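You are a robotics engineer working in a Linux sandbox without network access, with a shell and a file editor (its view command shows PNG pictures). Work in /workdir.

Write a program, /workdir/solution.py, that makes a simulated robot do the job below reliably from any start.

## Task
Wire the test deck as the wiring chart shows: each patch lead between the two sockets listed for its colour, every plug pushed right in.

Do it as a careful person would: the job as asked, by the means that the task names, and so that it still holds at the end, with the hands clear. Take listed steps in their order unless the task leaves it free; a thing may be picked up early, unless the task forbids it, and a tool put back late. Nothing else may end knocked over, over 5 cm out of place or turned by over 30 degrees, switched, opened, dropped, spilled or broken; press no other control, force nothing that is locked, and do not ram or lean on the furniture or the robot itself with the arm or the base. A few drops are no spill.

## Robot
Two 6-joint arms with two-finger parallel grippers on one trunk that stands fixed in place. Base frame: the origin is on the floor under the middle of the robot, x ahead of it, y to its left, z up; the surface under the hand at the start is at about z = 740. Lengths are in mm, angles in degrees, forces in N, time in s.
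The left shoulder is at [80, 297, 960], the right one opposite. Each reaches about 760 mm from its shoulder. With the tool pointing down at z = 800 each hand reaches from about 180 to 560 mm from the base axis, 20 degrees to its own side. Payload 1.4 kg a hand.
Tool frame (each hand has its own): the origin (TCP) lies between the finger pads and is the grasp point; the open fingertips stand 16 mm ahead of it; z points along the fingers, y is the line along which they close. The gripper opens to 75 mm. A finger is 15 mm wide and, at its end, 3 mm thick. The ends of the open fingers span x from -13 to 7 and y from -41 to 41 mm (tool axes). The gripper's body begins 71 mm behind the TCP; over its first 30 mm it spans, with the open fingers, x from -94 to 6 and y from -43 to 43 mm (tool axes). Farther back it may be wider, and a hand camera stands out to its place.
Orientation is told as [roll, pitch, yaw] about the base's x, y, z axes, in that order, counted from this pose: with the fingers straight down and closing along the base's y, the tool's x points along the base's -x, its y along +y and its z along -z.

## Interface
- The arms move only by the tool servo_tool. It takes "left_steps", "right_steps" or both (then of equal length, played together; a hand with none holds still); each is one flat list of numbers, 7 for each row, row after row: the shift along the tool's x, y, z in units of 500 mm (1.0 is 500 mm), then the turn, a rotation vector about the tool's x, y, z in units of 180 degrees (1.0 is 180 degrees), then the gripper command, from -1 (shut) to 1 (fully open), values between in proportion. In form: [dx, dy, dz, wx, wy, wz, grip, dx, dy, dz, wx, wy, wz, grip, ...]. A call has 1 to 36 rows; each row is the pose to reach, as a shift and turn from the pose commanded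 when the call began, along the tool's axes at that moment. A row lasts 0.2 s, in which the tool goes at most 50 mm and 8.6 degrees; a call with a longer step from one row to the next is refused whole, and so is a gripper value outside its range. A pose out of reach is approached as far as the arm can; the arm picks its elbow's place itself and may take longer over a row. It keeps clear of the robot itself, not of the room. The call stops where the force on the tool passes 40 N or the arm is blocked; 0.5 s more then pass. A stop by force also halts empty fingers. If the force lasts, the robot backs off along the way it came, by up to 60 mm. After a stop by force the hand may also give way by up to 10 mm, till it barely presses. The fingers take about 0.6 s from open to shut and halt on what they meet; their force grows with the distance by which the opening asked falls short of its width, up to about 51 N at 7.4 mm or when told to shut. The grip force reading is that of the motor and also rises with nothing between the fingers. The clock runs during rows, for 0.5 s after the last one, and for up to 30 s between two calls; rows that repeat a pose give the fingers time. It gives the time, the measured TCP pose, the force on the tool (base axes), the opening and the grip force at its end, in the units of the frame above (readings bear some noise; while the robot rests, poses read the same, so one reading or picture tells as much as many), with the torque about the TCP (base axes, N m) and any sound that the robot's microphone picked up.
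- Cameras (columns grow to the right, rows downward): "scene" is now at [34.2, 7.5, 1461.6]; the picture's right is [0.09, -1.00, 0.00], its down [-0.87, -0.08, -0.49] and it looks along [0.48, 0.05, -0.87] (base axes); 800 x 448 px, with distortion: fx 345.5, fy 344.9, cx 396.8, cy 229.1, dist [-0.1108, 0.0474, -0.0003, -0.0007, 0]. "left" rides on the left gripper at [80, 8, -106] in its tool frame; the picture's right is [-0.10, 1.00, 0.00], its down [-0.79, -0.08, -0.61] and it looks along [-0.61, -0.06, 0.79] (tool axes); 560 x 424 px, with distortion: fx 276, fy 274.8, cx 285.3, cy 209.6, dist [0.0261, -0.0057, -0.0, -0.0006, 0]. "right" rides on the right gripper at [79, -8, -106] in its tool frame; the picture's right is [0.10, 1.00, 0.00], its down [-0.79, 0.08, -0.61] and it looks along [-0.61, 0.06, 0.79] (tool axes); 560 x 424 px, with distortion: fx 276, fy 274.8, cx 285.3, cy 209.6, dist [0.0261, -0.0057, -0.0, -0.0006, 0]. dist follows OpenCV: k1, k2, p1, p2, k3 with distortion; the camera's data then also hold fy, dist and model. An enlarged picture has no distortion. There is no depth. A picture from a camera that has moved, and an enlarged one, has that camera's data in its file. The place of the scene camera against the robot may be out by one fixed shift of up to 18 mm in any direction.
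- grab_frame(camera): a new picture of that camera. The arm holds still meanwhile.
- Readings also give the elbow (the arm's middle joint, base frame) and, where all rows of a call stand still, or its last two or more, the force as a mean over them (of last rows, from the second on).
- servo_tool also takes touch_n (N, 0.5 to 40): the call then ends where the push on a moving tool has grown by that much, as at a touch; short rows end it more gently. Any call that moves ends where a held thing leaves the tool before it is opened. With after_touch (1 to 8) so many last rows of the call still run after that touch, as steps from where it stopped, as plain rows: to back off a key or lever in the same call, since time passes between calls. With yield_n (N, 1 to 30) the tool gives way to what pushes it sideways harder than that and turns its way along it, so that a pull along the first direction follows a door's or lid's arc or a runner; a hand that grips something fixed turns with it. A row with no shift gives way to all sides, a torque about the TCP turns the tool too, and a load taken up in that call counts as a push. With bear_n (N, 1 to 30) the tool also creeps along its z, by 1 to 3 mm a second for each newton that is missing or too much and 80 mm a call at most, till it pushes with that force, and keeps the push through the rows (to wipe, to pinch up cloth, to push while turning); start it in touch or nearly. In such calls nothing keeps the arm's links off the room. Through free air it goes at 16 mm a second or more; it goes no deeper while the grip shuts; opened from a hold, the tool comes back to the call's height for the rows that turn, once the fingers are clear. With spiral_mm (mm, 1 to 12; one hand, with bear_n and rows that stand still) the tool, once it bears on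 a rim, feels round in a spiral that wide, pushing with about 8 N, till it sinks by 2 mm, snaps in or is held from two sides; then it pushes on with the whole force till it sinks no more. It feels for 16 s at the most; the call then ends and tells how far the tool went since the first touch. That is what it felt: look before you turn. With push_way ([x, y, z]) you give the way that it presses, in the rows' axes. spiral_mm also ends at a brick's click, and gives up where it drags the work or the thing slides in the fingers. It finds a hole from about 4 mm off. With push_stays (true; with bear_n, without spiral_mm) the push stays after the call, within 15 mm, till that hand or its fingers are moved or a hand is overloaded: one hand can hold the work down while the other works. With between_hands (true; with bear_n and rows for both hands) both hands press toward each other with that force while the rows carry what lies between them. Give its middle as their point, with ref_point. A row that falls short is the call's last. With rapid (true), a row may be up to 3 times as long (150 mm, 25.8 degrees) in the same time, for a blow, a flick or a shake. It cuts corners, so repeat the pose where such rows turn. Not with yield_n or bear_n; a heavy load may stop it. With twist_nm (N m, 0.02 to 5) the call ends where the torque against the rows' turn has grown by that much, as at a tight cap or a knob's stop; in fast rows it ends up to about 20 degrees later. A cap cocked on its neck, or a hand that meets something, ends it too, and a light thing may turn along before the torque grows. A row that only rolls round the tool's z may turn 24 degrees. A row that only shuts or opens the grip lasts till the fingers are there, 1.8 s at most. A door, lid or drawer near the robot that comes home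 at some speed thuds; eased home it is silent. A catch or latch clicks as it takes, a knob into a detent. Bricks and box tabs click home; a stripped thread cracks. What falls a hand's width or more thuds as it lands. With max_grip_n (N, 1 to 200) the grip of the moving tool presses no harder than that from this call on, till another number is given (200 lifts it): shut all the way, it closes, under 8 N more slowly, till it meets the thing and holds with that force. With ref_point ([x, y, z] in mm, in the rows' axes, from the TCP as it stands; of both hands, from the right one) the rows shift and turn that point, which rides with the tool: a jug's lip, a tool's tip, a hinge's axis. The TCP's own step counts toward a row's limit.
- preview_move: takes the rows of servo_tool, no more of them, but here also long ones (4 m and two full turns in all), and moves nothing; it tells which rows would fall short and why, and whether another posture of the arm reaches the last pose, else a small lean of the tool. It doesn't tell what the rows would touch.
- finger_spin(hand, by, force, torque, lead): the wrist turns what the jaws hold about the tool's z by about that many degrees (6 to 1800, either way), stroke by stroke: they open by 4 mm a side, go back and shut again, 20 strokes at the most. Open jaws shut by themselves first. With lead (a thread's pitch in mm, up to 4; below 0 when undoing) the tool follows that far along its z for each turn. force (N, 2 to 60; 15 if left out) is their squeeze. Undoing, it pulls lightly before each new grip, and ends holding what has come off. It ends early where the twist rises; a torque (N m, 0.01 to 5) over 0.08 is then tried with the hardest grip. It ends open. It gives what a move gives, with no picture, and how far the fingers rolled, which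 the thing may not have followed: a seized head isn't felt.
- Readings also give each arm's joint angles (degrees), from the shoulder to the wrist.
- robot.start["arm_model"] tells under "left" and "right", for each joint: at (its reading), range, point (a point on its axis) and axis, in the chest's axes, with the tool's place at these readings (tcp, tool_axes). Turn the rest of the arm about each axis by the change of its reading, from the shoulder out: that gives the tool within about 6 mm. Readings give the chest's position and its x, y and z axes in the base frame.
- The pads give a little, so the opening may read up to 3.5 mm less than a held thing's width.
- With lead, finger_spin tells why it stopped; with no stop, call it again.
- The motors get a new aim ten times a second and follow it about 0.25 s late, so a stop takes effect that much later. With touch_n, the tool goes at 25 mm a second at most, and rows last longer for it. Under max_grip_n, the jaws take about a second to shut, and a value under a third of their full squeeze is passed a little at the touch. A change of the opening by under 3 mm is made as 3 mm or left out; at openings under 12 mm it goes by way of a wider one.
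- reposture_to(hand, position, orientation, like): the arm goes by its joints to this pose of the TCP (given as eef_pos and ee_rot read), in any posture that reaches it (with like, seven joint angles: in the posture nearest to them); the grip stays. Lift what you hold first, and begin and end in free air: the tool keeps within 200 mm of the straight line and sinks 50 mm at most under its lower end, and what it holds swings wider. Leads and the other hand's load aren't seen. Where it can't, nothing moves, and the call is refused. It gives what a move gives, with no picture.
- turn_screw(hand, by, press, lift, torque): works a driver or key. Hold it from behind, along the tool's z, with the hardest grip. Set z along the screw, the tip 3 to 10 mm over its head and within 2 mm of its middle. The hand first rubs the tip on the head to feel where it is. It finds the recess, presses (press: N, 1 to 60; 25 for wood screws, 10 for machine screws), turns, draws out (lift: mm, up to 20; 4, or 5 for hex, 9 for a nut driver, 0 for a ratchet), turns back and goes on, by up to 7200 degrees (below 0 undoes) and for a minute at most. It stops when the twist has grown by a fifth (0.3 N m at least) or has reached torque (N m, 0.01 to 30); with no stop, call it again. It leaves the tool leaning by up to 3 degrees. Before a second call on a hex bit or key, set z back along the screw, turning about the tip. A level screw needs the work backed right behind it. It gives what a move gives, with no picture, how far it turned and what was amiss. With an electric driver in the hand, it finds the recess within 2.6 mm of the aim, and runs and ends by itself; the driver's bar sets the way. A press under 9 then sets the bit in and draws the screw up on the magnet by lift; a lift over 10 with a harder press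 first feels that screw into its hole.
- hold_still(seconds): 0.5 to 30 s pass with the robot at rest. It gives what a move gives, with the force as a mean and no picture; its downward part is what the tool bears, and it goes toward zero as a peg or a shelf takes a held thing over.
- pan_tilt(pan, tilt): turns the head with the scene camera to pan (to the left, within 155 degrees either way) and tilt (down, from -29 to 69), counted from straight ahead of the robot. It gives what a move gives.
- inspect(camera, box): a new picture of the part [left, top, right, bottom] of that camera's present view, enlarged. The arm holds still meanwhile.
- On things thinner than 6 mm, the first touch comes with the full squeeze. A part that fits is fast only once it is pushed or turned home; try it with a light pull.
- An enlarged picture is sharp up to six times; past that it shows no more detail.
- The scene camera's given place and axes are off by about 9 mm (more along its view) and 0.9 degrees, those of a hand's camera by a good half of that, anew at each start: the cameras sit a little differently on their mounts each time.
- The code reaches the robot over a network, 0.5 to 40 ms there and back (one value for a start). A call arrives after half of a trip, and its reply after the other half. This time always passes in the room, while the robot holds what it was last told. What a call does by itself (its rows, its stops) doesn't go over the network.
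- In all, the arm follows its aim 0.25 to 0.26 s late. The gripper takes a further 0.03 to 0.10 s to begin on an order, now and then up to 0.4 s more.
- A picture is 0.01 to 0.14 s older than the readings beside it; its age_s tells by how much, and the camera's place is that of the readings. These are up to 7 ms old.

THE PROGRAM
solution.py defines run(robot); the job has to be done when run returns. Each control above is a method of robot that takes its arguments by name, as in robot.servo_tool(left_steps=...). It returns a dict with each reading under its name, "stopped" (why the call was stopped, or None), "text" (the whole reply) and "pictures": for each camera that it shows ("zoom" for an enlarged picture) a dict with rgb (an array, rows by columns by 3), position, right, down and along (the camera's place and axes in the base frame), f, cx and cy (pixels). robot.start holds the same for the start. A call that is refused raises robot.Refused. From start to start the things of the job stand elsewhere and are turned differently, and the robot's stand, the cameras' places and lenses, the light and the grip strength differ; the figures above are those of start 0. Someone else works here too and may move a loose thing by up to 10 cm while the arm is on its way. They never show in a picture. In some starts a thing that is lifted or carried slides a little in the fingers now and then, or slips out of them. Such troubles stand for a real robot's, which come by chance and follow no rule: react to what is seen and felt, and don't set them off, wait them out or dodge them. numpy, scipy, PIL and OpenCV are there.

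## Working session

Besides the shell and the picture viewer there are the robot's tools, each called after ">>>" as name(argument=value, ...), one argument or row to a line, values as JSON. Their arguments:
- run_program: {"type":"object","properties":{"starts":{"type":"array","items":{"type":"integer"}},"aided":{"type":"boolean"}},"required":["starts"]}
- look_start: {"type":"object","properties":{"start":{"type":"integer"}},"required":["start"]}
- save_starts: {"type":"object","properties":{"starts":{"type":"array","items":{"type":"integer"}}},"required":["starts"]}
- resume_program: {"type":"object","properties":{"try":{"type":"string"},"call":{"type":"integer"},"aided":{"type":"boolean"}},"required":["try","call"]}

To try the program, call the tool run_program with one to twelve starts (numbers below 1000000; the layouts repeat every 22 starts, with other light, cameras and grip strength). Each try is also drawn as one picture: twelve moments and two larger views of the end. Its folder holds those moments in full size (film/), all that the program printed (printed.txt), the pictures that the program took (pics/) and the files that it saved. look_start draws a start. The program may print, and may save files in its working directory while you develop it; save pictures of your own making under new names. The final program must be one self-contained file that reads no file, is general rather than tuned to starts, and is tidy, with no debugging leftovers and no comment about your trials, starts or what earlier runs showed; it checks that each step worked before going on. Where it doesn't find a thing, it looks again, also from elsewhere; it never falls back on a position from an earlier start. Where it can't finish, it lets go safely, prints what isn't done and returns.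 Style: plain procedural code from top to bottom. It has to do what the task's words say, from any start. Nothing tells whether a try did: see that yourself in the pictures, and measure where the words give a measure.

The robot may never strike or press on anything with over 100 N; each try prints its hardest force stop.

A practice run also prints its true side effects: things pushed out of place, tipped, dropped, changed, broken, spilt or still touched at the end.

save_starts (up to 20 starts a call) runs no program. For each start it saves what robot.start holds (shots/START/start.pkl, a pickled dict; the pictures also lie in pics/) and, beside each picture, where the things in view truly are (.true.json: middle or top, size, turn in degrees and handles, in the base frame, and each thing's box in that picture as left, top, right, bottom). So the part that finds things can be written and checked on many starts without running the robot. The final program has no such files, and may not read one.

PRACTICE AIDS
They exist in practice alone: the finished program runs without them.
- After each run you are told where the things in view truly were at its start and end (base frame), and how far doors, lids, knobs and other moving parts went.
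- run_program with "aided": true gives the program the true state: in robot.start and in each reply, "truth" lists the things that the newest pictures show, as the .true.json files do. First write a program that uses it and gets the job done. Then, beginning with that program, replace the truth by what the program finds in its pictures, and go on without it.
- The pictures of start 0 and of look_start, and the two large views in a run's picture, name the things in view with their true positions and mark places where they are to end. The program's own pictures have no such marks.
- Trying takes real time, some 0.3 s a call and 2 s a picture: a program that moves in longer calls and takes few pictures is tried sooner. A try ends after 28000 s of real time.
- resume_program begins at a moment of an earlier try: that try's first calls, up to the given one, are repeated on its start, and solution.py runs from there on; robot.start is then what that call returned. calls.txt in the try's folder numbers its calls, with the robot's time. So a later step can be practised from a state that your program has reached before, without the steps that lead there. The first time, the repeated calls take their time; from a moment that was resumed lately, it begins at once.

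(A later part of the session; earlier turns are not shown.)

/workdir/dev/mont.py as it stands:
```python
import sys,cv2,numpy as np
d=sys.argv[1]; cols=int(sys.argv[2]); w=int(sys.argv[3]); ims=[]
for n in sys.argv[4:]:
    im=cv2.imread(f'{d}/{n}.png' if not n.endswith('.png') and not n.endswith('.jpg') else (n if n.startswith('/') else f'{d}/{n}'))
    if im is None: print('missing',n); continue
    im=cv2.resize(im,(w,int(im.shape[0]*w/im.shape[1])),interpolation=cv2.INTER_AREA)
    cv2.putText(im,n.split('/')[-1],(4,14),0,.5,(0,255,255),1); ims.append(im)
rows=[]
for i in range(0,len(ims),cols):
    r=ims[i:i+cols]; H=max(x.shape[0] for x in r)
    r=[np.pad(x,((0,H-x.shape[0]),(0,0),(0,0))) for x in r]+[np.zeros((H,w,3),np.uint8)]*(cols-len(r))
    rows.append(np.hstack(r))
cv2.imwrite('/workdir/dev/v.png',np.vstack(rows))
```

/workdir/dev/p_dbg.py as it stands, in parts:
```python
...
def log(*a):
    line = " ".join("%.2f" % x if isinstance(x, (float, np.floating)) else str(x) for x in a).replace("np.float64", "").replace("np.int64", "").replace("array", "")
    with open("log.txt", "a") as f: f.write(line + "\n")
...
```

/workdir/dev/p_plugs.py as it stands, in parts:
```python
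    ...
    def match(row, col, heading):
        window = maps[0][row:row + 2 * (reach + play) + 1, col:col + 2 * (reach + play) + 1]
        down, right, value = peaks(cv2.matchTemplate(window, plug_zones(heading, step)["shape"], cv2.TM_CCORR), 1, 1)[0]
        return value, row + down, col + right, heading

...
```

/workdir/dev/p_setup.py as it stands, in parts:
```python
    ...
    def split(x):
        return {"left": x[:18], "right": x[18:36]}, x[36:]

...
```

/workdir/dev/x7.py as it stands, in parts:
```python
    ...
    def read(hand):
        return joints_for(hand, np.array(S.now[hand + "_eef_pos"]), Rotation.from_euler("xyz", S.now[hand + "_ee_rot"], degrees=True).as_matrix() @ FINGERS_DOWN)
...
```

View /workdir/dev/v.png

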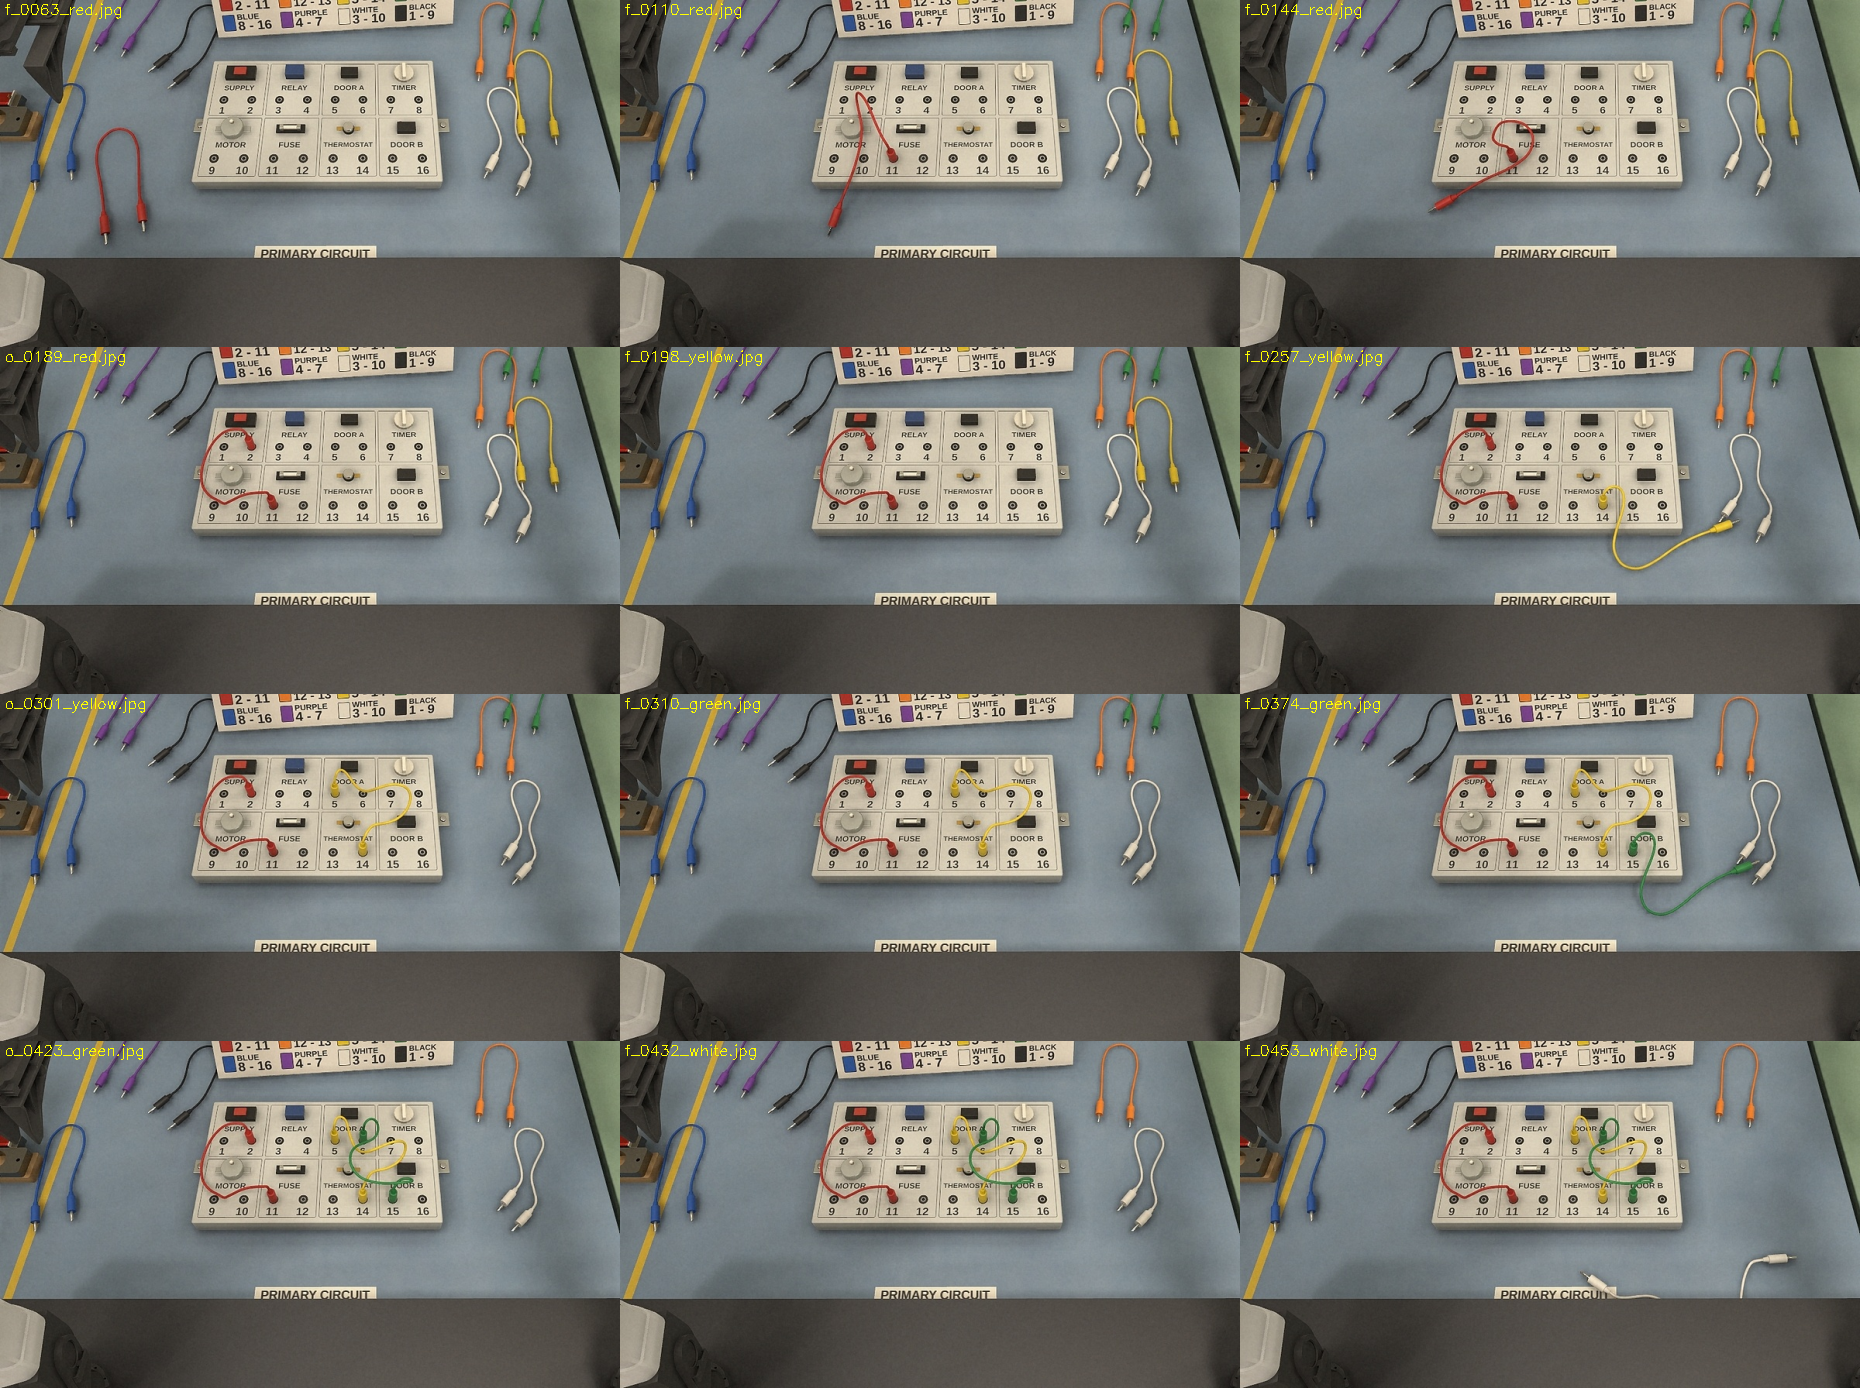

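```bash
cd /workdir; ls runs/032_start46 | grep '^[fo]_' | sort -t_ -k2 | sed -n 12,18p;  python3 dev/mont.py runs/032_start46 2 800 $(ls runs/032_start46 | grep '^[fo]_' | sort -t_ -k2 | sed -n 12,15p); sed -n '/^white t/,+3p' runs/032_start46/log.txt | head -20; awk -F'[# ]' '$2>=436 && $2<=512' runs/032_start46/trace.txt | grep '^#' | cut -c1-150
```

```text
f_0453_white.jpg
f_0484_white.jpg
f_0515_white.jpg
f_0551_white.jpg
f_0593_white.jpg
f_0629_white.jpg
f_0665_white.jpg
white t=682 #433 right 0 0 False False find_plugs cost 40.00 [ -35. -291.] 136
   plugs white 0.84 350,-218 w136 c0.00 | 0.81 317,-236 w134 c0.00 | 0.28 360,-257 w176 c0.12
   plugs white 0.90 350,-217 w138 c0.00 | 0.86 317,-235 w134 c0.00 | 0.20 371,-256 w348 c0.19
   down [-0.4 -1.1  0.2]
white t=723 #464 right 0 0 False False find_plugs cost 40.00 [-130.6 -318.5] 274
   plugs white 0.80 255,-243 w276 c0.01 | 0.22 196,-206 w86 c0.72 | 0.19 222,-326 w182 c0.13
   plugs white 0.88 254,-242 w274 c0.04 | 0.09 224,-191 w116 c0.40
   down [-0.  -0.7 -0.4]
white t=769 #495 right 0 0 False False find_plugs cost 40.00 [-134.6 -317.5] 278
   plugs white 0.75 251,-243 w278 c0.00 | 0.14 189,-207 w128 c0.97
   plugs white 0.82 250,-241 w278 c0.04 | 0.16 218,-197 w128 c0.32
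   down [-0.8  0.2 -0.2]
white t=837 #540 right 0 0 False False find_cords cost 58.61 [ 116.4 -470.6] 144
SETBACK white #542 it wasn't where it had been seen
   plugs white 0.32 175,441 w30 c0.50 | 0.29 211,62 w100 c0.10 | 0.27 210,0 w276 c0.09
   plugs white 0.39 209,-401 w84 c0.50 | 0.33 590,249 w86 c0.36 | 0.29 619,-144 w284 c0.16
white t=876 #576 left 0 -15 False False find_cords cost 46.56 [-173.5   24.5] 96
   down [-2.8  0.4 -5.1]
   grip 0.00 40.80
SETBACK white #584 its plug isn't between the fingers
#436 t686.3 r1193 r n3 pick p[ 350.3 -219.   787.6] e[ -0.1   0.1 -44. ] F[ 0.  -0.4  1.1] op39.6 gf0   
#438 t687.5 r1195 r n2 pick p[ 349.7 -219.3  768.9] e[ -0.1   0.  -42. ] F[1.  0.1 2. ] op23.7 gf0   
#439 t690.0 r1196 r n10 settle p[ 351.5 -220.   768.7] e[ -0.2  -0.1 -41.7] F[-0.1 -0.1  0.1] op23.7 gf0   
#440 t692.1 r1197 r n8 pick p[ 351.2 -220.   755.8] e[ -0.2   0.1 -42.3] F[1.5 0.8 0.9] op23.7 gf0   
#441 t693.4 r1198 r n3 set_grip p[ 351.4 -219.1  755.6] e[ -0.1   0.1 -42.2] F[ 1.  -0.5  1.2] op10.5 gf53 {'max_grip_n': 200}  
#442 t694.7 r1200 r n4 pick p[ 351.4 -219.2  797.3] e[ -0.1   0.1 -42.1] F[ 0.  -0.3 -1.8] op10.5 gf54   
#443 t696.5 r1203 r n6 rise p[ 351.7 -220.1  901.6] e[ -0.1   0.3 -42.2] F[-1.   0.7 -0.6] op10.5 gf53   
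#444 t704.2 r1217 r n36 lay_out p[ 214.1  117.  1088.5] e[ 27.9 -10.   -2.5] F[-1.5 -1.9 -1.1] op10.5 gf53   
#445 t705.1 r1218 r n2 lay_out p[ 214.1  117.1 1088.5] e[ 27.9 -10.   -2.5] F[-0.2 -1.8 -1.1] op10.5 gf53   
#446 t709.6 r1226 r n20 lay_out p[ 212.9 -141.7  931. ] e[ 0.7 -0.3 -0.3] F[0.5 1.5 0.8] op10.5 gf53   
#447 t714.0 r1235 r n19 put_down p[ 252.2 -249.8  765.4] e[-0.   0.1 90.1] F[0.8 0.7 0.1] op10.5 gf53   
#448 t715.3 r1236 r n3 set_grip p[ 251.5 -250.7  764.7] e[ 0.2  0.2 90. ] F[-0.6 -0.1  0.7] op23.5 gf0   
#449 t717.8 r1238 r n10 rise p[ 251.8 -250.2  948.9] e[-0.2 -0.6 90.3] F[ 1.1 -0.6 -0.8] op23.5 gf0   
#450 t720.9 r1240 l n13 front_views p[329.9 390.2 980.5] e[-0.1 -0.   0.1] F[-0.7 -0.1 -1. ] op23.7 gf0   
#450 t720.9 r1240 r n13 front_views p[ 330.2 -392.1  981.6] e[-0.   0.4  0.3] F[-2.7  2.5 -3. ] op23.5 gf0   
#455 t723.7 r1243 l n9 table_maps p[ 162.4  615.3 1005.3] e[ -0.8 -14.4  59.5] F[-0.9 -0.7 -0.4] op23.7 gf0   
#455 t723.7 r1243 r n9 table_maps p[ 157.4 -612.7 1009.4] e[  0.2 -14.5 -60.8] F[-0.4  1.6 -1. ] op23.5 gf0   
#465 t730.2 r1252 r n24 pick p[ 258.9 -249.5  824. ] e[ 0.2  0.4 93.7] F[0.5 0.1 1.1] op39.5 gf0   
#465 t730.2 r1252 l n24 pick p[330.1 389.8 979.6] e[ 0.4 -0.4  1. ] F[1.7 1.2 1.2] op23.7 gf0   
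#467 t731.4 r1253 r n3 pick p[ 254.1 -242.7  785.5] e[ 0.5  0.2 95.9] F[ 0.2 -0.2  0.5] op39.5 gf0   
#469 t732.5 r1255 r n2 pick p[ 254.  -240.4  768.7] e[ 0.1 -0.1 94.1] F[ 0.6 -0.3  0.7] op23.5 gf0   
#470 t735.1 r1256 r n10 settle p[ 255.8 -240.3  769.6] e[-0.2  0.2 94.2] F[-0.1  0.1  0.2] op23.5 gf0   
#471 t737.2 r1257 r n8 pick p[ 255.1 -241.   756.4] e[ 0.1  0.3 93.9] F[-0.2 -0.3  1.2] op23.5 gf0   
#472 t738.5 r1258 r n3 set_grip p[ 254.5 -241.3  756.5] e[ 0.2  0.3 93.8] F[-0.8 -0.8  0.7] op10.7 gf53 {'max_grip_n': 200}  
#473 t739.8 r1260 r n4 pick p[ 256.4 -240.2  797.5] e[-0.4  0.  93.9] F[-0.7  0.7 -0.8] op10.7 gf54   
#474 t741.5 r1263 r n6 rise p[ 256.9 -240.7  902.4] e[-0.3 -0.4 93.9] F[-1.7 -0.4 -1.7] op10.7 gf53   
#475 t749.3 r1281 r n36 lay_out p[ 212.   117.  1088.4] e[ 28.  -10.   -2.3] F[-1.2 -3.  -1.6] op10.8 gf53   
#476 t750.6 r1283 r n4 lay_out p[ 212.   117.1 1088.5] e[ 28.  -10.1  -2.3] F[-0.9 -1.5 -2.4] op10.7 gf53   
#477 t755.1 r1292 r n20 lay_out p[ 213.8 -141.6  929.8] e[ 0.6 -0.4 -0.2] F[1.1 1.2 0.4] op10.7 gf53   
#478 t759.5 r1300 r n19 put_down p[ 252.3 -249.6  767.3] e[-0.1  0.  90.1] F[-0.2  0.   2. ] op10.7 gf54   
#479 t760.8 r1301 r n3 set_grip p[ 251.7 -249.7  766.5] e[ 0.1  0.1 90.2] F[-0.9 -0.3  0.5] op23.7 gf0   
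#480 t763.3 r1302 r n10 rise p[ 252.9 -249.8  950.3] e[-0.6 -0.4 90.2] F[-0.6  0.5 -1.3] op23.7 gf0   
#481 t766.4 r1304 l n13 front_views p[329.9 390.6 980.1] e[ 0.  -0.1  0.1] F[-2.4 -1.9 -0.5] op23.7 gf0   
#481 t766.4 r1304 r n13 front_views p[ 329.5 -391.6  979.2] e[-0.1  0.4 -0.4] F[-1.5  1.1 -1.7] op23.7 gf0   
#486 t769.3 r1308 l n9 table_maps p[ 160.4  618.  1006.9] e[ -0.1 -14.1  59.3] F[ 0.8 -0.9 -1.6] op23.7 gf0   
#486 t769.3 r1308 r n9 table_maps p[ 158.4 -613.1 1003.9] e[  0.5 -14.1 -60.5] F[-0.3  0.2  0.3] op23.7 gf0   
#496 t776.0 r1317 r n25 pick p[ 256.2 -250.   826.1] e[-0.3  0.6 98.3] F[0.1 0.5 1.6] op39.6 gf0   
#496 t776.0 r1317 l n25 pick p[328.5 390.6 980.9] e[ 1.2 -0.1  0.6] F[ 1.5 -0.6  1.7] op23.7 gf0   
#498 t777.4 r1318 r n4 pick p[ 249.4 -245.3  786.1] e[ 0.5  0.7 98.1] F[0.5 0.2 1.3] op39.6 gf0   
#500 t778.5 r1319 r n2 pick p[ 247.  -242.   767.1] e[ 0.9  0.2 98.1] F[ 0.  -0.2  1.9] op23.7 gf0   
#501 t781.0 r1321 r n10 settle p[ 249.2 -241.5  768.8] e[ 0.2  0.3 97.8] F[-0.8 -1.1  0.8] op23.7 gf0   
#502 t783.1 r1322 r n8 pick p[ 250.  -239.3  756.2] e[ 0.3  0.3 98. ] F[-0.1 -0.1  2.8] op23.8 gf0   
#503 t784.5 r1323 r n3 set_grip p[ 249.3 -239.5  756.4] e[ 0.2  0.3 97.9] F[0.  1.3 3.1] op10.7 gf54 {'max_grip_n': 200}  
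#504 t785.8 r1326 r n4 pick p[ 251.8 -239.2  796.6] e[ 0.1 -0.1 98.2] F[ 0.7  0.6 -2. ] op10.7 gf54   
#505 t787.5 r1329 r n6 rise p[ 252.8 -238.1  900.3] e[-0.4 -0.2 98.3] F[ 0.  -0.1 -1.4] op10.7 gf53   
#506 t795.2 r1351 r n36 lay_out p[ 211.   117.2 1087.8] e[27.7 -9.9 -2.1] F[-0.6 -2.2 -2.2] op10.7 gf53   
#507 t796.8 r1355 r n5 lay_out p[ 211.1  117.6 1087.8] e[27.7 -9.9 -2.1] F[-0.5 -2.8 -2.6] op10.7 gf53   
#508 t801.3 r1365 r n20 lay_out p[ 213.5 -142.9  930.2] e[ 0.5 -0.4 -0.2] F[1.1 2.2 1.2] op10.7 gf53   
#509 t805.6 r1375 r n19 put_down p[ 253.5 -248.3  766.3] e[-0.3 -0.2 90.3] F[-0.1  1.6  0.6] op10.7 gf54   
#510 t806.9 r1378 r n3 set_grip p[ 252.8 -248.7  765.5] e[-0.   0.  90.3] F[-0.7 -0.5  1. ] op23.7 gf0   
#511 t809.5 r1382 r n10 rise p[ 252.5 -249.8  950.9] e[-0.3 -0.3 90.5] F[-0.1 -0.2 -1. ] op23.7 gf0   thud, thud
#512 t812.6 r1388 l n13 front_views p[330.1 390.1 980.3] e[ 0.1  0.2 -0.2] F[-1.4 -1.7 -0.6] op23.7 gf0   
#512 t812.6 r1388 r n13 front_views p[ 329.8 -391.3  979.2] e[ 0.2  0.1 -0.2] F[-0.3  0.3 -0.4] op23.7 gf0   
```

View /workdir/dev/v.png

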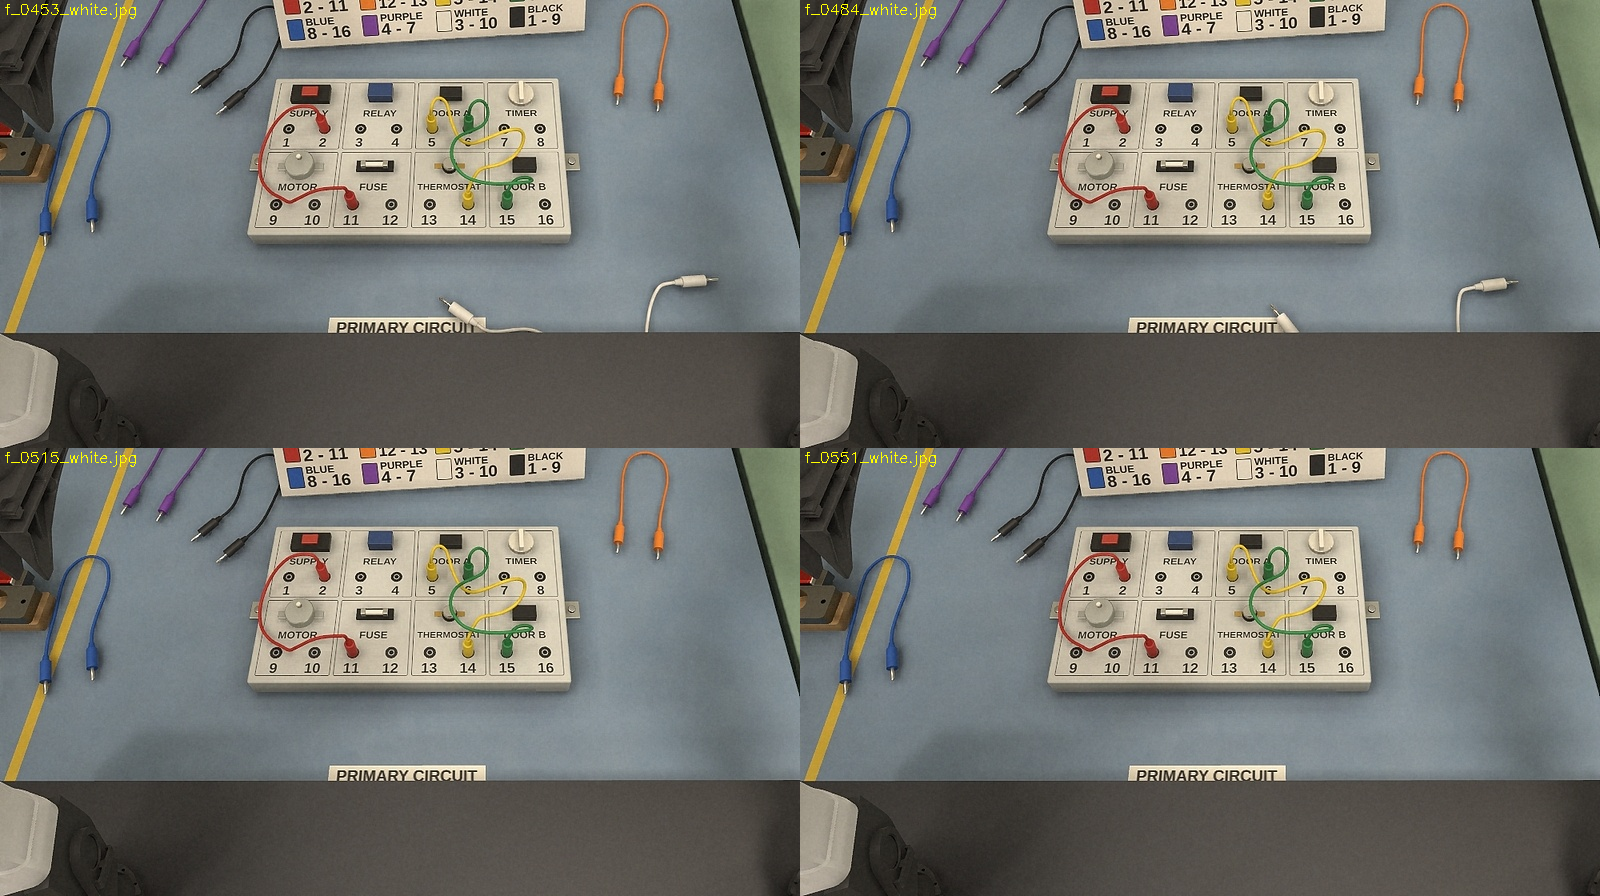

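```bash
cd /workdir; cat dev/p_plugs.py
```

```text
# ---------------------------------------------------------------- lying plugs

@lru_cache(40)
def plug_zones(heading, step):
    """Averaging weights for the parts of a lying plug in a level_grid picture; heading is the way of its pin."""
    reach = int(45 / step)
    x, y = -np.mgrid[-reach:reach + 1, -reach:reach + 1] * step
    c, s = np.cos(np.radians(heading)), np.sin(np.radians(heading))
    along, aside = c * x + s * y, abs(c * y - s * x)
    limits = {"body": (-12.5, 12.5, 0, 5.5), "flanks": (-12, 12, 8.5, 11), "front": (16, 26, 3.5, 6), "rear": (-26, -16, 5, 8),
              "pin": (16, 27, 0, 1), "beyond": (33, 42, 0, 2), "cone": (-21, -15, 0, 2), "cord": (-42, -26, 0, 4),
              "fingers": (-20, 10, 9, 20), "core": (-16, 16, 0, 1)}
    zones = {}
    for name, (start, end, inner, outer) in limits.items():
        mask = ramp(along, start - step, start) * ramp(along, end + step, end) * ramp(aside, inner - step, inner) * ramp(aside, outer + step, outer)
        zones[name] = (mask / mask.sum()).astype(np.float32)
    return {**zones, "shape": zones["body"] - zones["flanks"] - 0.4 * zones["front"] - 0.4 * zones["rear"], "line": zones["core"] - zones["flanks"]}


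def behind_chart(points):
    """How far the points lie within the chart's outline, were it a solid wedge; below 0 they are clear of it."""
    left, right = S.chart_corners
    along = (left - right) / length(left - right)
    offset = points - right
    deep = offset @ np.cross(along, UP) - 0.25 * offset[..., 2]
    return np.minimum(deep, np.minimum(offset @ along, length(left - right) - offset @ along))


def map_table(views, camera, colour, bounds, step=1.0):
    """Maps of the table within the bounds: where it is free, has the lead's colour, glints, or has anything lying on it."""
    grid = level_grid(*bounds, TABLE_Z + BODY_RADIUS, step)
    x, y, _ = np.moveaxis(in_deck(grid), -1, 0)
    picture, seen = sample(views, grid)
    picture /= S.white[camera]
    free = seen & ((x < DECK_FRONT) | (x > DECK_REAR) | (abs(y) > DECK_HALF)) & (behind_chart(grid) < 0) & (x > TABLE_FRONT)
    coarse = np.clip(cv2.resize(picture.mean(2), None, fx=step / 4, fy=step / 4, interpolation=cv2.INTER_AREA) * 120, 1, 255)
    surround = cv2.resize(cv2.medianBlur(coarse.astype(np.uint8), 15), picture.shape[1::-1]) / 120
    share = (colour_share(picture, colour, surround) * seen).astype(np.float32)
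    disc = cv2.getStructuringElement(cv2.MORPH_ELLIPSE, (int(3.5 / step) * 2 + 1,) * 2)
    cords = cv2.dilate(cv2.morphologyEx(share, cv2.MORPH_TOPHAT, disc), disc)
    glint = cv2.dilate(ramp(cv2.morphologyEx(picture.min(2), cv2.MORPH_TOPHAT, disc) / surround, 0.1, 0.4), np.ones((3, 3)))
    tint = np.log(cv2.blur(picture, (3, 3)) + 0.05)
    tint -= 0.7 * tint.mean(2, keepdims=True)
    things = ramp(length(tint - np.median(tint[free | ~free.any()], 0)), 0.25, 0.4).astype(np.float32)
    return SimpleNamespace(grid=grid, step=step, free=free, share=share, cords=cords, glint=glint, things=things)


def find_plugs(table, least=0.56):
    """Lying plugs, the likeliest first: the middle of the body, the way of the pin, and how crowded it is."""
    step = table.step
    reach, play = int(45 / step), int(4 / step)
    maps = [np.pad(m.astype(np.float32), reach + play) for m in (table.share, table.cords, table.glint, table.things)]
    rough = np.array([cv2.filter2D(table.share, -1, plug_zones(heading, step)["shape"]) for heading in range(0, 180, 12)])
    found = []

    def match(row, col, heading):
        window = maps[0][row:row + 2 * (reach + play) + 1, col:col + 2 * (reach + play) + 1]
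        down, right, value = peaks(cv2.matchTemplate(window, plug_zones(heading, step)["shape"], cv2.TM_CCORR), 1, 1)[0]
        return value, row + down, col + right, heading

    for row, col, value in peaks(rough.max(0) * table.free, 8, int(14 / step)):
        if value < 0.3:
            break
        value, row, col, axis = max(match(row, col, 12 * rough[:, row, col].argmax() + change) for change in range(-8, 9, 2))
        own, cord, shine, near = (m[row:row + 2 * reach + 1, col:col + 2 * reach + 1] for m in maps)
        for heading in (axis, axis + 180):
            z = plug_zones(heading, step)
            ends = (z["cord"] * cord + z["cone"] * own + z["pin"] * shine - z["beyond"] * np.maximum(own, cord)).sum()
            found.append(SimpleNamespace(score=value * (1 + ends) / 4, at=table.grid[0, 0] - step * np.array([row - play, col - play, 0]),
                                         way=heading, crowd=(z["fingers"] * near).sum()))
    plugs = []
    for plug in sorted(found, key=lambda plug: -plug.score):
        if all(length(plug.at - other.at) > 16 for other in plugs):
            plugs.append(plug)
    log("   plugs", S.colour, " | ".join("%.2f %d,%d w%d c%.2f" % (p.score, p.at[0], p.at[1], p.way, p.crowd) for p in plugs[:3]))  #DBG
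    return [plug for plug in plugs if plug.score > least]


def find_cords(table, least=0.5):
    """Straight pieces of cord, told as plugs are."""
    zones = [plug_zones(heading, table.step) for heading in range(0, 180, 12)]
    lines = np.array([cv2.filter2D(table.share, -1, zone["line"]) for zone in zones])
    crowd = cv2.blur(table.things * (1 - table.cords), (int(36 / table.step),) * 2)
    return [SimpleNamespace(at=table.grid[row, col], way=12 * lines[:, row, col].argmax(), crowd=crowd[row, col])
            for row, col, value in peaks(lines.max(0) * table.free, 10, int(20 / table.step)) if value > least]
```

```bash
cd /workdir; python3 - <<'E'
import re,glob
for run in ('030','031','032'):
  for d in sorted(glob.glob('runs/%s_start*'%run)):
    L=open(d+'/log.txt').read().split('\n')
    deck=[l for l in L if l.startswith('calls')]
    if not deck: continue
    o=re.findall(r'-?\d+\.?\d*',deck[0].split('deck')[1])
    steps=[l for l in L if re.match(r'[a-z]+ t=',l) or l.startswith('SETBACK')]
    for a,b in zip(steps,steps[1:]):
        t=a.split()
        if t[0]!='SETBACK' and len(t)>8 and t[7]=='False':
            print(d[5:],o[0][:3],o[1][:4],t[0][:3],t[3][0],'l'+t[4],'b' if t[6]=='True' else ' ',a.split('cost')[1][6:],'->',' '.join(b.split()[3:8]),b.split('cost')[-1][:40])
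E
```

```text
031_start34 438 62. yel r l0    [-128.8 -294.1] 156 -> left 0 0 False True  0.03 [-146.7  -51.2] 114
031_start34 438 62. whi r l0    [ -38.8 -294.5] 176 -> right 0 0 False False  40.48 [-153.5 -335.1] 250
031_start34 438 62. whi r l0    [-153.5 -335.1] 250 -> left 0 0 False True  5.99 [-172.2 -111.4] 126
031_start34 438 62. blu l l0    [-63.4 327.5] 176 -> left 0 0 False False  40.17 [-130.5  192.9] 92
031_start34 438 62. blu l l0    [-130.5  192.9] 92 -> right -12 0 False True  27.39 [-106.7  -41.9] 310
031_start34 438 62. ora r l12    [ 151.9 -253.9] 194 -> left 0 0 False True  5.93 [-163.8  -37.4] 74
031_start35 431 -38. pur l l24    [194.5 334.4] 182 -> right 0 0 False True  4.86 [-154.1   -9.7] 262
031_start35 431 -38. red l l0 b  [-60.5 265.7] 2 -> left 0 0 False True  13.98 [-146.4  -53.5] 208
031_start35 431 -38. red l l0 b  [-94.5 260.2] 12 -> left 12 0 False True  13.66 [-131.7  -37.3] 128
031_start35 431 -38. whi r l0    [  -5.7 -243.5] 162 -> right 0 0 False False  42.28 [-130.  -219.3] 272
031_start35 431 -38. whi r l0    [-130.  -219.3] 272 -> left 0 0 False True  6.30 [-155.5   20.3] 68
031_start35 431 -38. blu l l0    [-72.8 350.5] 168 -> right 0 0 False True  0.00 [-138.5   21.6] 292
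031_start36 429 34. gre r l24    [ 195.8 -361.3] 160 -> right 0 0 False True  0.12 [-131.1 -170.6] 272
031_start37 366 -27. pur l l12    [210.1 336.1] 152 -> left 0 0 False False  44.94 [-139.7  276.2] 82
031_start37 366 -27. pur l l0    [-139.7  276.2] 82 -> right 0 0 False True  14.01 [-121.1   16.7] 296
031_start37 366 -27. whi r l0    [  -9.5 -273.7] 188 -> right 0 0 False False  41.71 [-131.9 -219.2] 268
031_start37 366 -27. whi r l0    [-131.9 -219.2] 268 -> right 0 0 False False  44.06 [-132.9 -223.2] 264
031_start37 366 -27. whi r l0    [-132.9 -223.2] 264 -> left 12 0 False True  22.91 [-120.5  -19.4] 58
031_start37 366 -27. blu l l-24    [-138.2  318.2] 188 -> right 0 0 False True  6.85 [-140.1   15.9] 250
031_start37 366 -27. blu r l0 b  [ -80.7 -291.9] 12 -> right -12 0 True False  52.88 [-138.1 -321.2] 316
031_start37 366 -27. blu r l-12 b  [-138.1 -321.2] 316 -> right -12 0 True False  52.88 [-135.1 -320.2] 318
031_start37 366 -27. blu r l-12 b  [-135.1 -320.2] 318 -> right -12 0 True False  52.88 [-132.1 -319.2] 326
031_start37 366 -27. blu r l-12 b  [-132.1 -319.2] 326 -> left 0 0 False True  0.07 [109.1 257.3] 174
031_start38 372 -86. pur l l0    [134.6 346.7] 210 -> left 12 0 False False  42.88 [-131.5  336.9] 64
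031_start38 372 -86. pur l l12    [-131.5  336.9] 64 -> right 12 15 False True  14.26 [-138.7   88.8] 298
031_start38 372 -86. yel r l24    [-122.2 -122.1] 228 -> right 0 0 False True  0.01 [-133.3 -240.2] 262
031_start38 372 -86. gre r l24    [-120.9 -157.1] 228 -> right 0 0 False True  0.13 [-111.3 -236. ] 260
031_start38 372 -86. blu l l0    [ -3.9 383.8] 150 -> right 0 0 False True  0.00 [-144.6   77.8] 256
031_start40 432 47.9 pur l l36    [225.3 270.5] 186 -> right 0 0 False True  0.00 [-148.3 -181.4] 246
031_start40 432 47.9 yel r l0    [  -2.5 -395.9] 156 -> left 0 0 False True  0.00 [-138.2  -38.3] 86
031_start40 432 47.9 whi r l0    [-136.8 -269.3] 148 -> left 0 0 False True  0.00 [-135.2  -41.3] 92
031_start40 432 47.9 blu l l0    [-106.2  352.5] 178 -> right 0 0 False True  2.37 [-150.1  -61.4] 292
031_start40 432 47.9 ora r l24    [ 166.4 -219.8] 200 -> left 0 0 False True  7.85 [-159.3  -34.4] 82
031_start41 469 90.2 pur l l24    [133.4 333.8] 162 -> right 0 0 False True  0.00 [-162.8 -225.8] 234
031_start41 469 90.2 yel r l0    [-140.4 -316.9] 150 -> left 0 0 False True  5.67 [-142.2 -133.9] 140
031_start41 469 90.2 gre r l12    [ 112.6 -373. ] 174 -> the right hand can't reach SETBACK green #688 the right hand can't 
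031_start41 469 90.2 gre r l12    [ 104.5 -375. ] 176 -> left 0 0 False True  6.21 [-164.8  -77.7] 74
031_start41 469 90.2 whi r l0    [ -29.5 -320.7] 168 -> left 0 0 False True  0.29 [-162.  -107.8] 86
031_start42 480 23.9 pur l l24    [159.3 375.9] 182 -> right 0 0 False True  0.00 [-166.2 -166.6] 232
031_start42 480 23.9 pur l l24    [-107.9  -13.6] 180 -> left 0 0 False True  0.03 [-136.5  193.9] 178
031_start42 480 23.9 yel r l0    [ -35.1 -343.4] 210 -> left 0 15 False True  21.96 [-109.1    2.4] 56
031_start42 480 23.9 whi r l0    [-198.2 -295.4] 90 -> right 0 0 False False  40.62 [-141.3 -288.4] 176
031_start42 480 23.9 whi r l0    [-141.3 -288.4] 176 -> right 0 0 False False  60.90 [  27.8 -463.5] 144
031_start42 480 23.9 whi r l0    [  27.8 -463.5] 144 -> it wasn't where it had SETBACK white #1262 it wasn't where it h
031_start42 480 23.9 whi r l-12    [-283.  -475.9] 72 -> it wasn't where it had SETBACK white #1298 it wasn't where it h
031_start42 480 23.9 whi r l0    [  10.8 -463.8] 144 -> it wasn't where it had SETBACK white #1334 it wasn't where it h
031_start42 480 23.9 whi l l0 b  [-278.8  608.3] 48 -> it wasn't where it had SETBACK white #1370 it wasn't where it h
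031_start42 480 23.9 whi r l0    [-281.4 -570.9] 96 -> it wasn't where it had SETBACK white #1406 it wasn't where it h
031_start42 480 23.9 whi r l0    [  96.1 -479.3] 84 -> it wasn't where it had SETBACK white #1442 it wasn't where it h
031_start42 480 23.9 blu l l0    [-89.  341.8] 204 -> right 0 0 False True  17.00 [-133.1  -56. ] 288
031_start43 432 18.1 pur l l24    [188.7 351.1] 172 -> left 0 0 False True  0.03 [-139.2   52.6] 98
031_start43 432 18.1 whi r l0    [-127.4 -249.4] 186 -> left 0 0 False True  5.63 [-155.4    5.7] 74
031_start43 432 18.1 blu l l0    [-20.  380.2] 158 -> right 0 0 False True  5.84 [-164.7  -55.3] 250
032_start44 434 126. yel r l0    [ -92.9 -398.4] 166 -> left 6 15 False True  11.62 [-115.8 -112.5] 104
032_start44 434 126. blu l l0    [ -4.8 318.7] 158 -> right 0 0 False True  0.07 [-152.  -135.1] 292
032_start44 434 126. ora r l6    [  89.5 -277.4] 180 -> left 0 15 False True  6.53 [-117.7 -109.5] 104
032_start45 439 26.8 pur l l0    [  7.1 326.3] 190 -> right 0 0 False True  6.32 [-160.7  -40.5] 284
032_start45 439 26.8 whi r l0    [-118.5 -262.3] 176 -> left 0 15 False True  6.02 [-120.8  -24.3] 86
032_start45 439 26.8 blu l l0    [-129.   353.6] 184 -> right 0 0 False True  0.00 [-139.7  -39.4] 294
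032_start46 389 70.6 whi r l0    [ -35. -291.] 136 -> right 0 0 False False  40.00 [-130.6 -318.5] 274
032_start46 389 70.6 whi r l0    [-130.6 -318.5] 274 -> right 0 0 False False  40.00 [-134.6 -317.5] 278
032_start46 389 70.6 whi r l0    [-134.6 -317.5] 278 -> right 0 0 False False  58.61 [ 116.4 -470.6] 144
032_start46 389 70.6 whi r l0    [ 116.4 -470.6] 144 -> it wasn't where it had SETBACK white #542 it wasn't where it ha
032_start46 389 70.6 whi l l0    [-173.5   24.5] 96 -> its plug isn't between the SETBACK white #584 its plug isn't betwee
032_start46 389 70.6 whi r l0    [  88.4 -463.6] 156 -> it wasn't where it had SETBACK white #620 it wasn't where it ha
032_start46 389 70.6 whi r l18 b  [ 226.4 -466.6] 0 -> it wasn't where it had SETBACK white #656 it wasn't where it ha
032_start46 389 70.6 whi r l0 b  [  40.4 -467.6] 0 -> it wasn't where it had SETBACK white #692 it wasn't where it ha
032_start46 389 70.6 pur r l0 b  [-104.9   67. ] 180 -> left 6 0 False True  2.70 [-123.9  -53. ] 72
032_start46 389 70.6 blu l l0    [-44.4 379.4] 198 -> right 0 15a-25 False True  24.52 [-168.9  -74. ] 294
032_start46 389 70.6 ora r l0    [ 117.4 -315.6] 168 -> left 0 0 False True  0.43 [-150.9  -73. ] 96
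032_start47 436 83. blu l l0    [-24.9 390. ] 212 -> right -12 0 False True  2.89 [-111.5  -75.8] 328
032_start47 436 83. ora r l0    [  13. -332.] 152 -> left 0 0 False True  0.03 [-139.5  -89.8] 98
032_start47 436 83. ora l l0 b  [-77.1 207.1] 2 -> a move was stopped SETBACK orange #1411 a move was stopped
032_start48 401 46.3 whi r l0    [ -16.9 -243. ] 146 -> left 0 0 False True  4.62 [-153.7  -26.9] 72
032_start48 401 46.3 blu l l0    [ 30.8 359.7] 208 -> right 0 0 False True  0.09 [-145.7  -60.9] 292
032_start49 423 15.2 pur l l24    [229.5 375.5] 160 -> right 0 0 False True  0.00 [-136.5  -25.8] 262
032_start49 423 15.2 red l l0    [-119.8  192. ] 48 -> its plug isn't between the SETBACK red #237 its plug isn't between 
032_start49 423 15.2 whi r l0    [-118.8 -254.8] 206 -> left 0 0 False True  6.78 [-157.5    3.2] 76
032_start49 423 15.2 blu l l0    [-52.4 454.9] 198 -> right 0 0 False True  0.00 [-142.5  -32.8] 280
032_start50 426 -66. pur l l12    [150.6 334.1] 152 -> right 0 0 False True  1.34 [-149.7   47.7] 292
032_start50 426 -66. blu l l0    [-147.8  373. ] 180 -> right 0 0 False True  2.19 [-178.7   49.2] 284
032_start51 449 -99. pur l l6    [105.9 393.3] 158 -> right 0 0 False True  1.74 [-156.3   87.8] 290
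032_start51 449 -99. blu l l0    [-97.  356.8] 160 -> left 0 0 False False  40.00 [-138.1  351.7] 76
032_start51 449 -99. blu l l0    [-138.1  351.7] 76 -> right 0 0 False True  0.01 [-156.8  110.8] 294
032_start52 418 -12. pur l l6    [110.7 332.4] 190 -> right 0 0 False True  3.66 [-152.6   -2. ] 292
032_start52 418 -12. whi r l0    [-132.3 -289.1] 162 -> left 0 15 False True  6.02 [-117.5   18.8] 84
032_start52 418 -12. blu l l0    [ 21.9 355.9] 218 -> left 0 0 False False  40.00 [-135.8  255.9] 66
032_start52 418 -12. blu l l0    [-135.8  255.9] 66 -> right 6 0 False True  4.24 [-159.5   10.1] 310
032_start59 382 -15. whi r l0    [  -1.5 -325.7] 190 -> left 0 15 False True  33.56 [-106.5  -11.1] 78
032_start59 382 -15. pur l l12    [210.5 336.7] 152 -> right 0 15a-25 False True  24.43 [-173.2   -6.3] 284
032_start59 382 -15. pur l l-12 b  [-167.1   52.6] 16 -> left -6 0 False False  42.33 [-134.3  295. ] 134
032_start59 382 -15. pur l l-6    [-134.3  295. ] 134 -> left -12 0 False False  43.91 [-134.5  283. ] 156
032_start59 382 -15. pur l l-12    [-134.5  283. ] 156 -> left -12 0 False False  47.01 [-139.4  289.1] 140
032_start59 382 -15. pur l l-12    [-139.4  289.1] 140 -> left -12 0 False False  44.45 [-133.2  358.5] 176
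032_start59 382 -15. blu l l-12    [-133.2  358.5] 176 -> right 6 15 False True  11.55 [-154.3   -8.6] 288
032_start64 474 -11. pur l l24    [159.9 375.6] 184 -> right 0 0 False True  0.00 [-145.2 -120.5] 242
032_start64 474 -11. whi r l0    [-138.7 -285.5] 162 -> left 0 0 False True  0.12 [-129.7   21.4] 86
032_start64 474 -11. blu l l0    [-88.8 341.3] 206 -> right 0 0 False True  5.77 [-154.8    4.5] 292
032_start64 474 -11. blu r l-18 b  [ -49.4 -201.8] 226 -> right 0 0 False True  12.61 [ -99.6 -264.6] 222
```

```bash
cd /workdir; python3 dev/mont.py runs 3 620 $(cd runs; ls 032_start47/f_*orange* ; ls 032_start59/f_*purple*); python3 dev/sm.py 032 | sed -n '/start47/,/start48/p' | grep ora | cut -c1-100;  python3 dev/sm.py 032 | sed -n '/start59/,/start64/p' | grep pur | cut -c1-100; grep -A1 "^orange\|plugs orange" runs/032_start47/log.txt | grep "plugs\|^orange" | cut -c1-140
```

```text
ora #998 r0X c40(13,-332,w152)
ora #1019 l0 c0(-140,-90,w98) |1,10,90 p2.8 |-1,9,10 40>.!
ora #1068 UNPLUG RG^^^ |0,6,11 40>.!
ora #1101 UNPLUG RG^^^^ |-2,10,-18 p2.8 |-4,9,8 SB#1139 something is in the left hand's way
ora #1156 l0 c0(-145,-101,w58) |2,5,90 p2.5 |-2,5,11 40>.!
ora #1205 UNPLUG RG^^^ |0,5,11 40>..C^^^ |0,6,11 -10>..C^ |0,6,11 70>.!
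ora #1281 l-6r0a25 c18(-116,4,w-4) |0,7,84 p3.7 |-5,11,3 p3.4 RG |-2,7,5 60>...C^^^^ |-2,4,5 10>...C
ora #1403 l0r-15bX c61(-77,207,w2) SB#1411 a move was stopped
pur #601 l12X c47(210,337,w152)
pur #624 r0r15a-25 c24(-173,-6,w284) |-4,10,89 p2.8 RG |2,5,13 -70>..C^^ |1,5,14 -20>f..C^^ |1,5,17 
pur #733 r0 c0(-136,-54,w280) |2,9,99 p2.7 |2,6,13 -70>..C^^ |2,6,14 -20>.!
pur #805 UNPLUG RG^^^ |4,-7,10q33 p2.6 RG |-1,4,12 -70>..C^ |-1,6,14 -20>..C^^ |-1,6,17 30>..C^^ SB#
pur #913 l-12r-15bX c83(-167,53,w16)
pur #933 l-6X c42(-134,295,w134)
pur #954 l-12X c44(-134,283,w156)
pur #975 l-12X c47(-139,289,w140)
   plugs orange 0.39 447,-247 w152 c0.00
   plugs orange 0.97 530,-166 w118 c0.01 | 0.91 450,-249 w152 c0.00 | 0.17 590,-310 w24 c0.00
orange t=1572 #998 right 0 0 False False find_plugs cost 40.00 [  13. -332.] 152
   plugs orange 0.92 449,-250 w152 c0.00 | 0.46 529,-170 w118 c0.04
   plugs orange 0.97 449,-251 w152 c0.00 | 0.18 495,-276 w330 c0.00
   plugs orange 0.94 297,-6 w98 c0.00 | 0.89 296,-255 w248 c0.03 | 0.20 329,-208 w216 c0.00
orange t=1614 #1019 left 0 0 False True find_plugs cost 0.03 [-139.5  -89.8] 98
   plugs orange 0.91 298,-9 w98 c0.00 | 0.07 330,-85 w110 c0.39
   plugs orange 0.98 296,-10 w98 c0.00 | 0.05 306,-60 w78 c0.03
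   plugs orange 0.96 401,270 w54 c0.29
orange t=1703 #1068 UNPLUG
   plugs orange 0.93 335,199 w64 c0.12 | 0.19 324,162 w112 c0.00 | 0.18 331,140 w114 c0.04
orange t=1768 #1101 UNPLUG
   plugs orange 0.92 292,-17 w58 c0.00 | 0.41 332,-96 w220 c0.07 | 0.17 276,-53 w104 c0.00
orange t=1872 #1156 left 0 0 False True find_plugs cost 0.00 [-144.6 -100.8] 58
   plugs orange 0.91 293,-19 w58 c0.00 | 0.34 339,-93 w42 c0.02 | 0.11 277,-55 w104 c0.01
   plugs orange 0.98 292,-20 w58 c0.02 | 0.11 276,-55 w102 c0.14
   plugs orange 0.70 345,156 w268 c0.33 | 0.27 342,176 w94 c0.24
orange t=1964 #1205 UNPLUG
   plugs orange 0.55 320,87 w-4 c0.02 | 0.31 304,88 w176 c0.02 | 0.15 350,115 w48 c0.14
orange t=2121 #1281 left -6 0a25 False True find_plugs cost 17.91 [-116.4    4.2] -4
   plugs orange 0.64 319,86 w-6 c0.11 | 0.21 351,131 w44 c0.02
   plugs orange 0.65 319,87 w-6 c0.10 | 0.25 346,132 w52 c0.23
   plugs orange 0.80 359,290 w2 c0.08 | 0.33 340,289 w190 c0.10 | 0.28 412,261 w118 c0.27
orange t=2347 #1403 left 0 -15 True False find_plugs cost 60.54 [-77.1 207.1] 2
   plugs orange 0.45 357,281 w148 c0.21
   plugs orange 0.51 353,272 w334 c0.30
```

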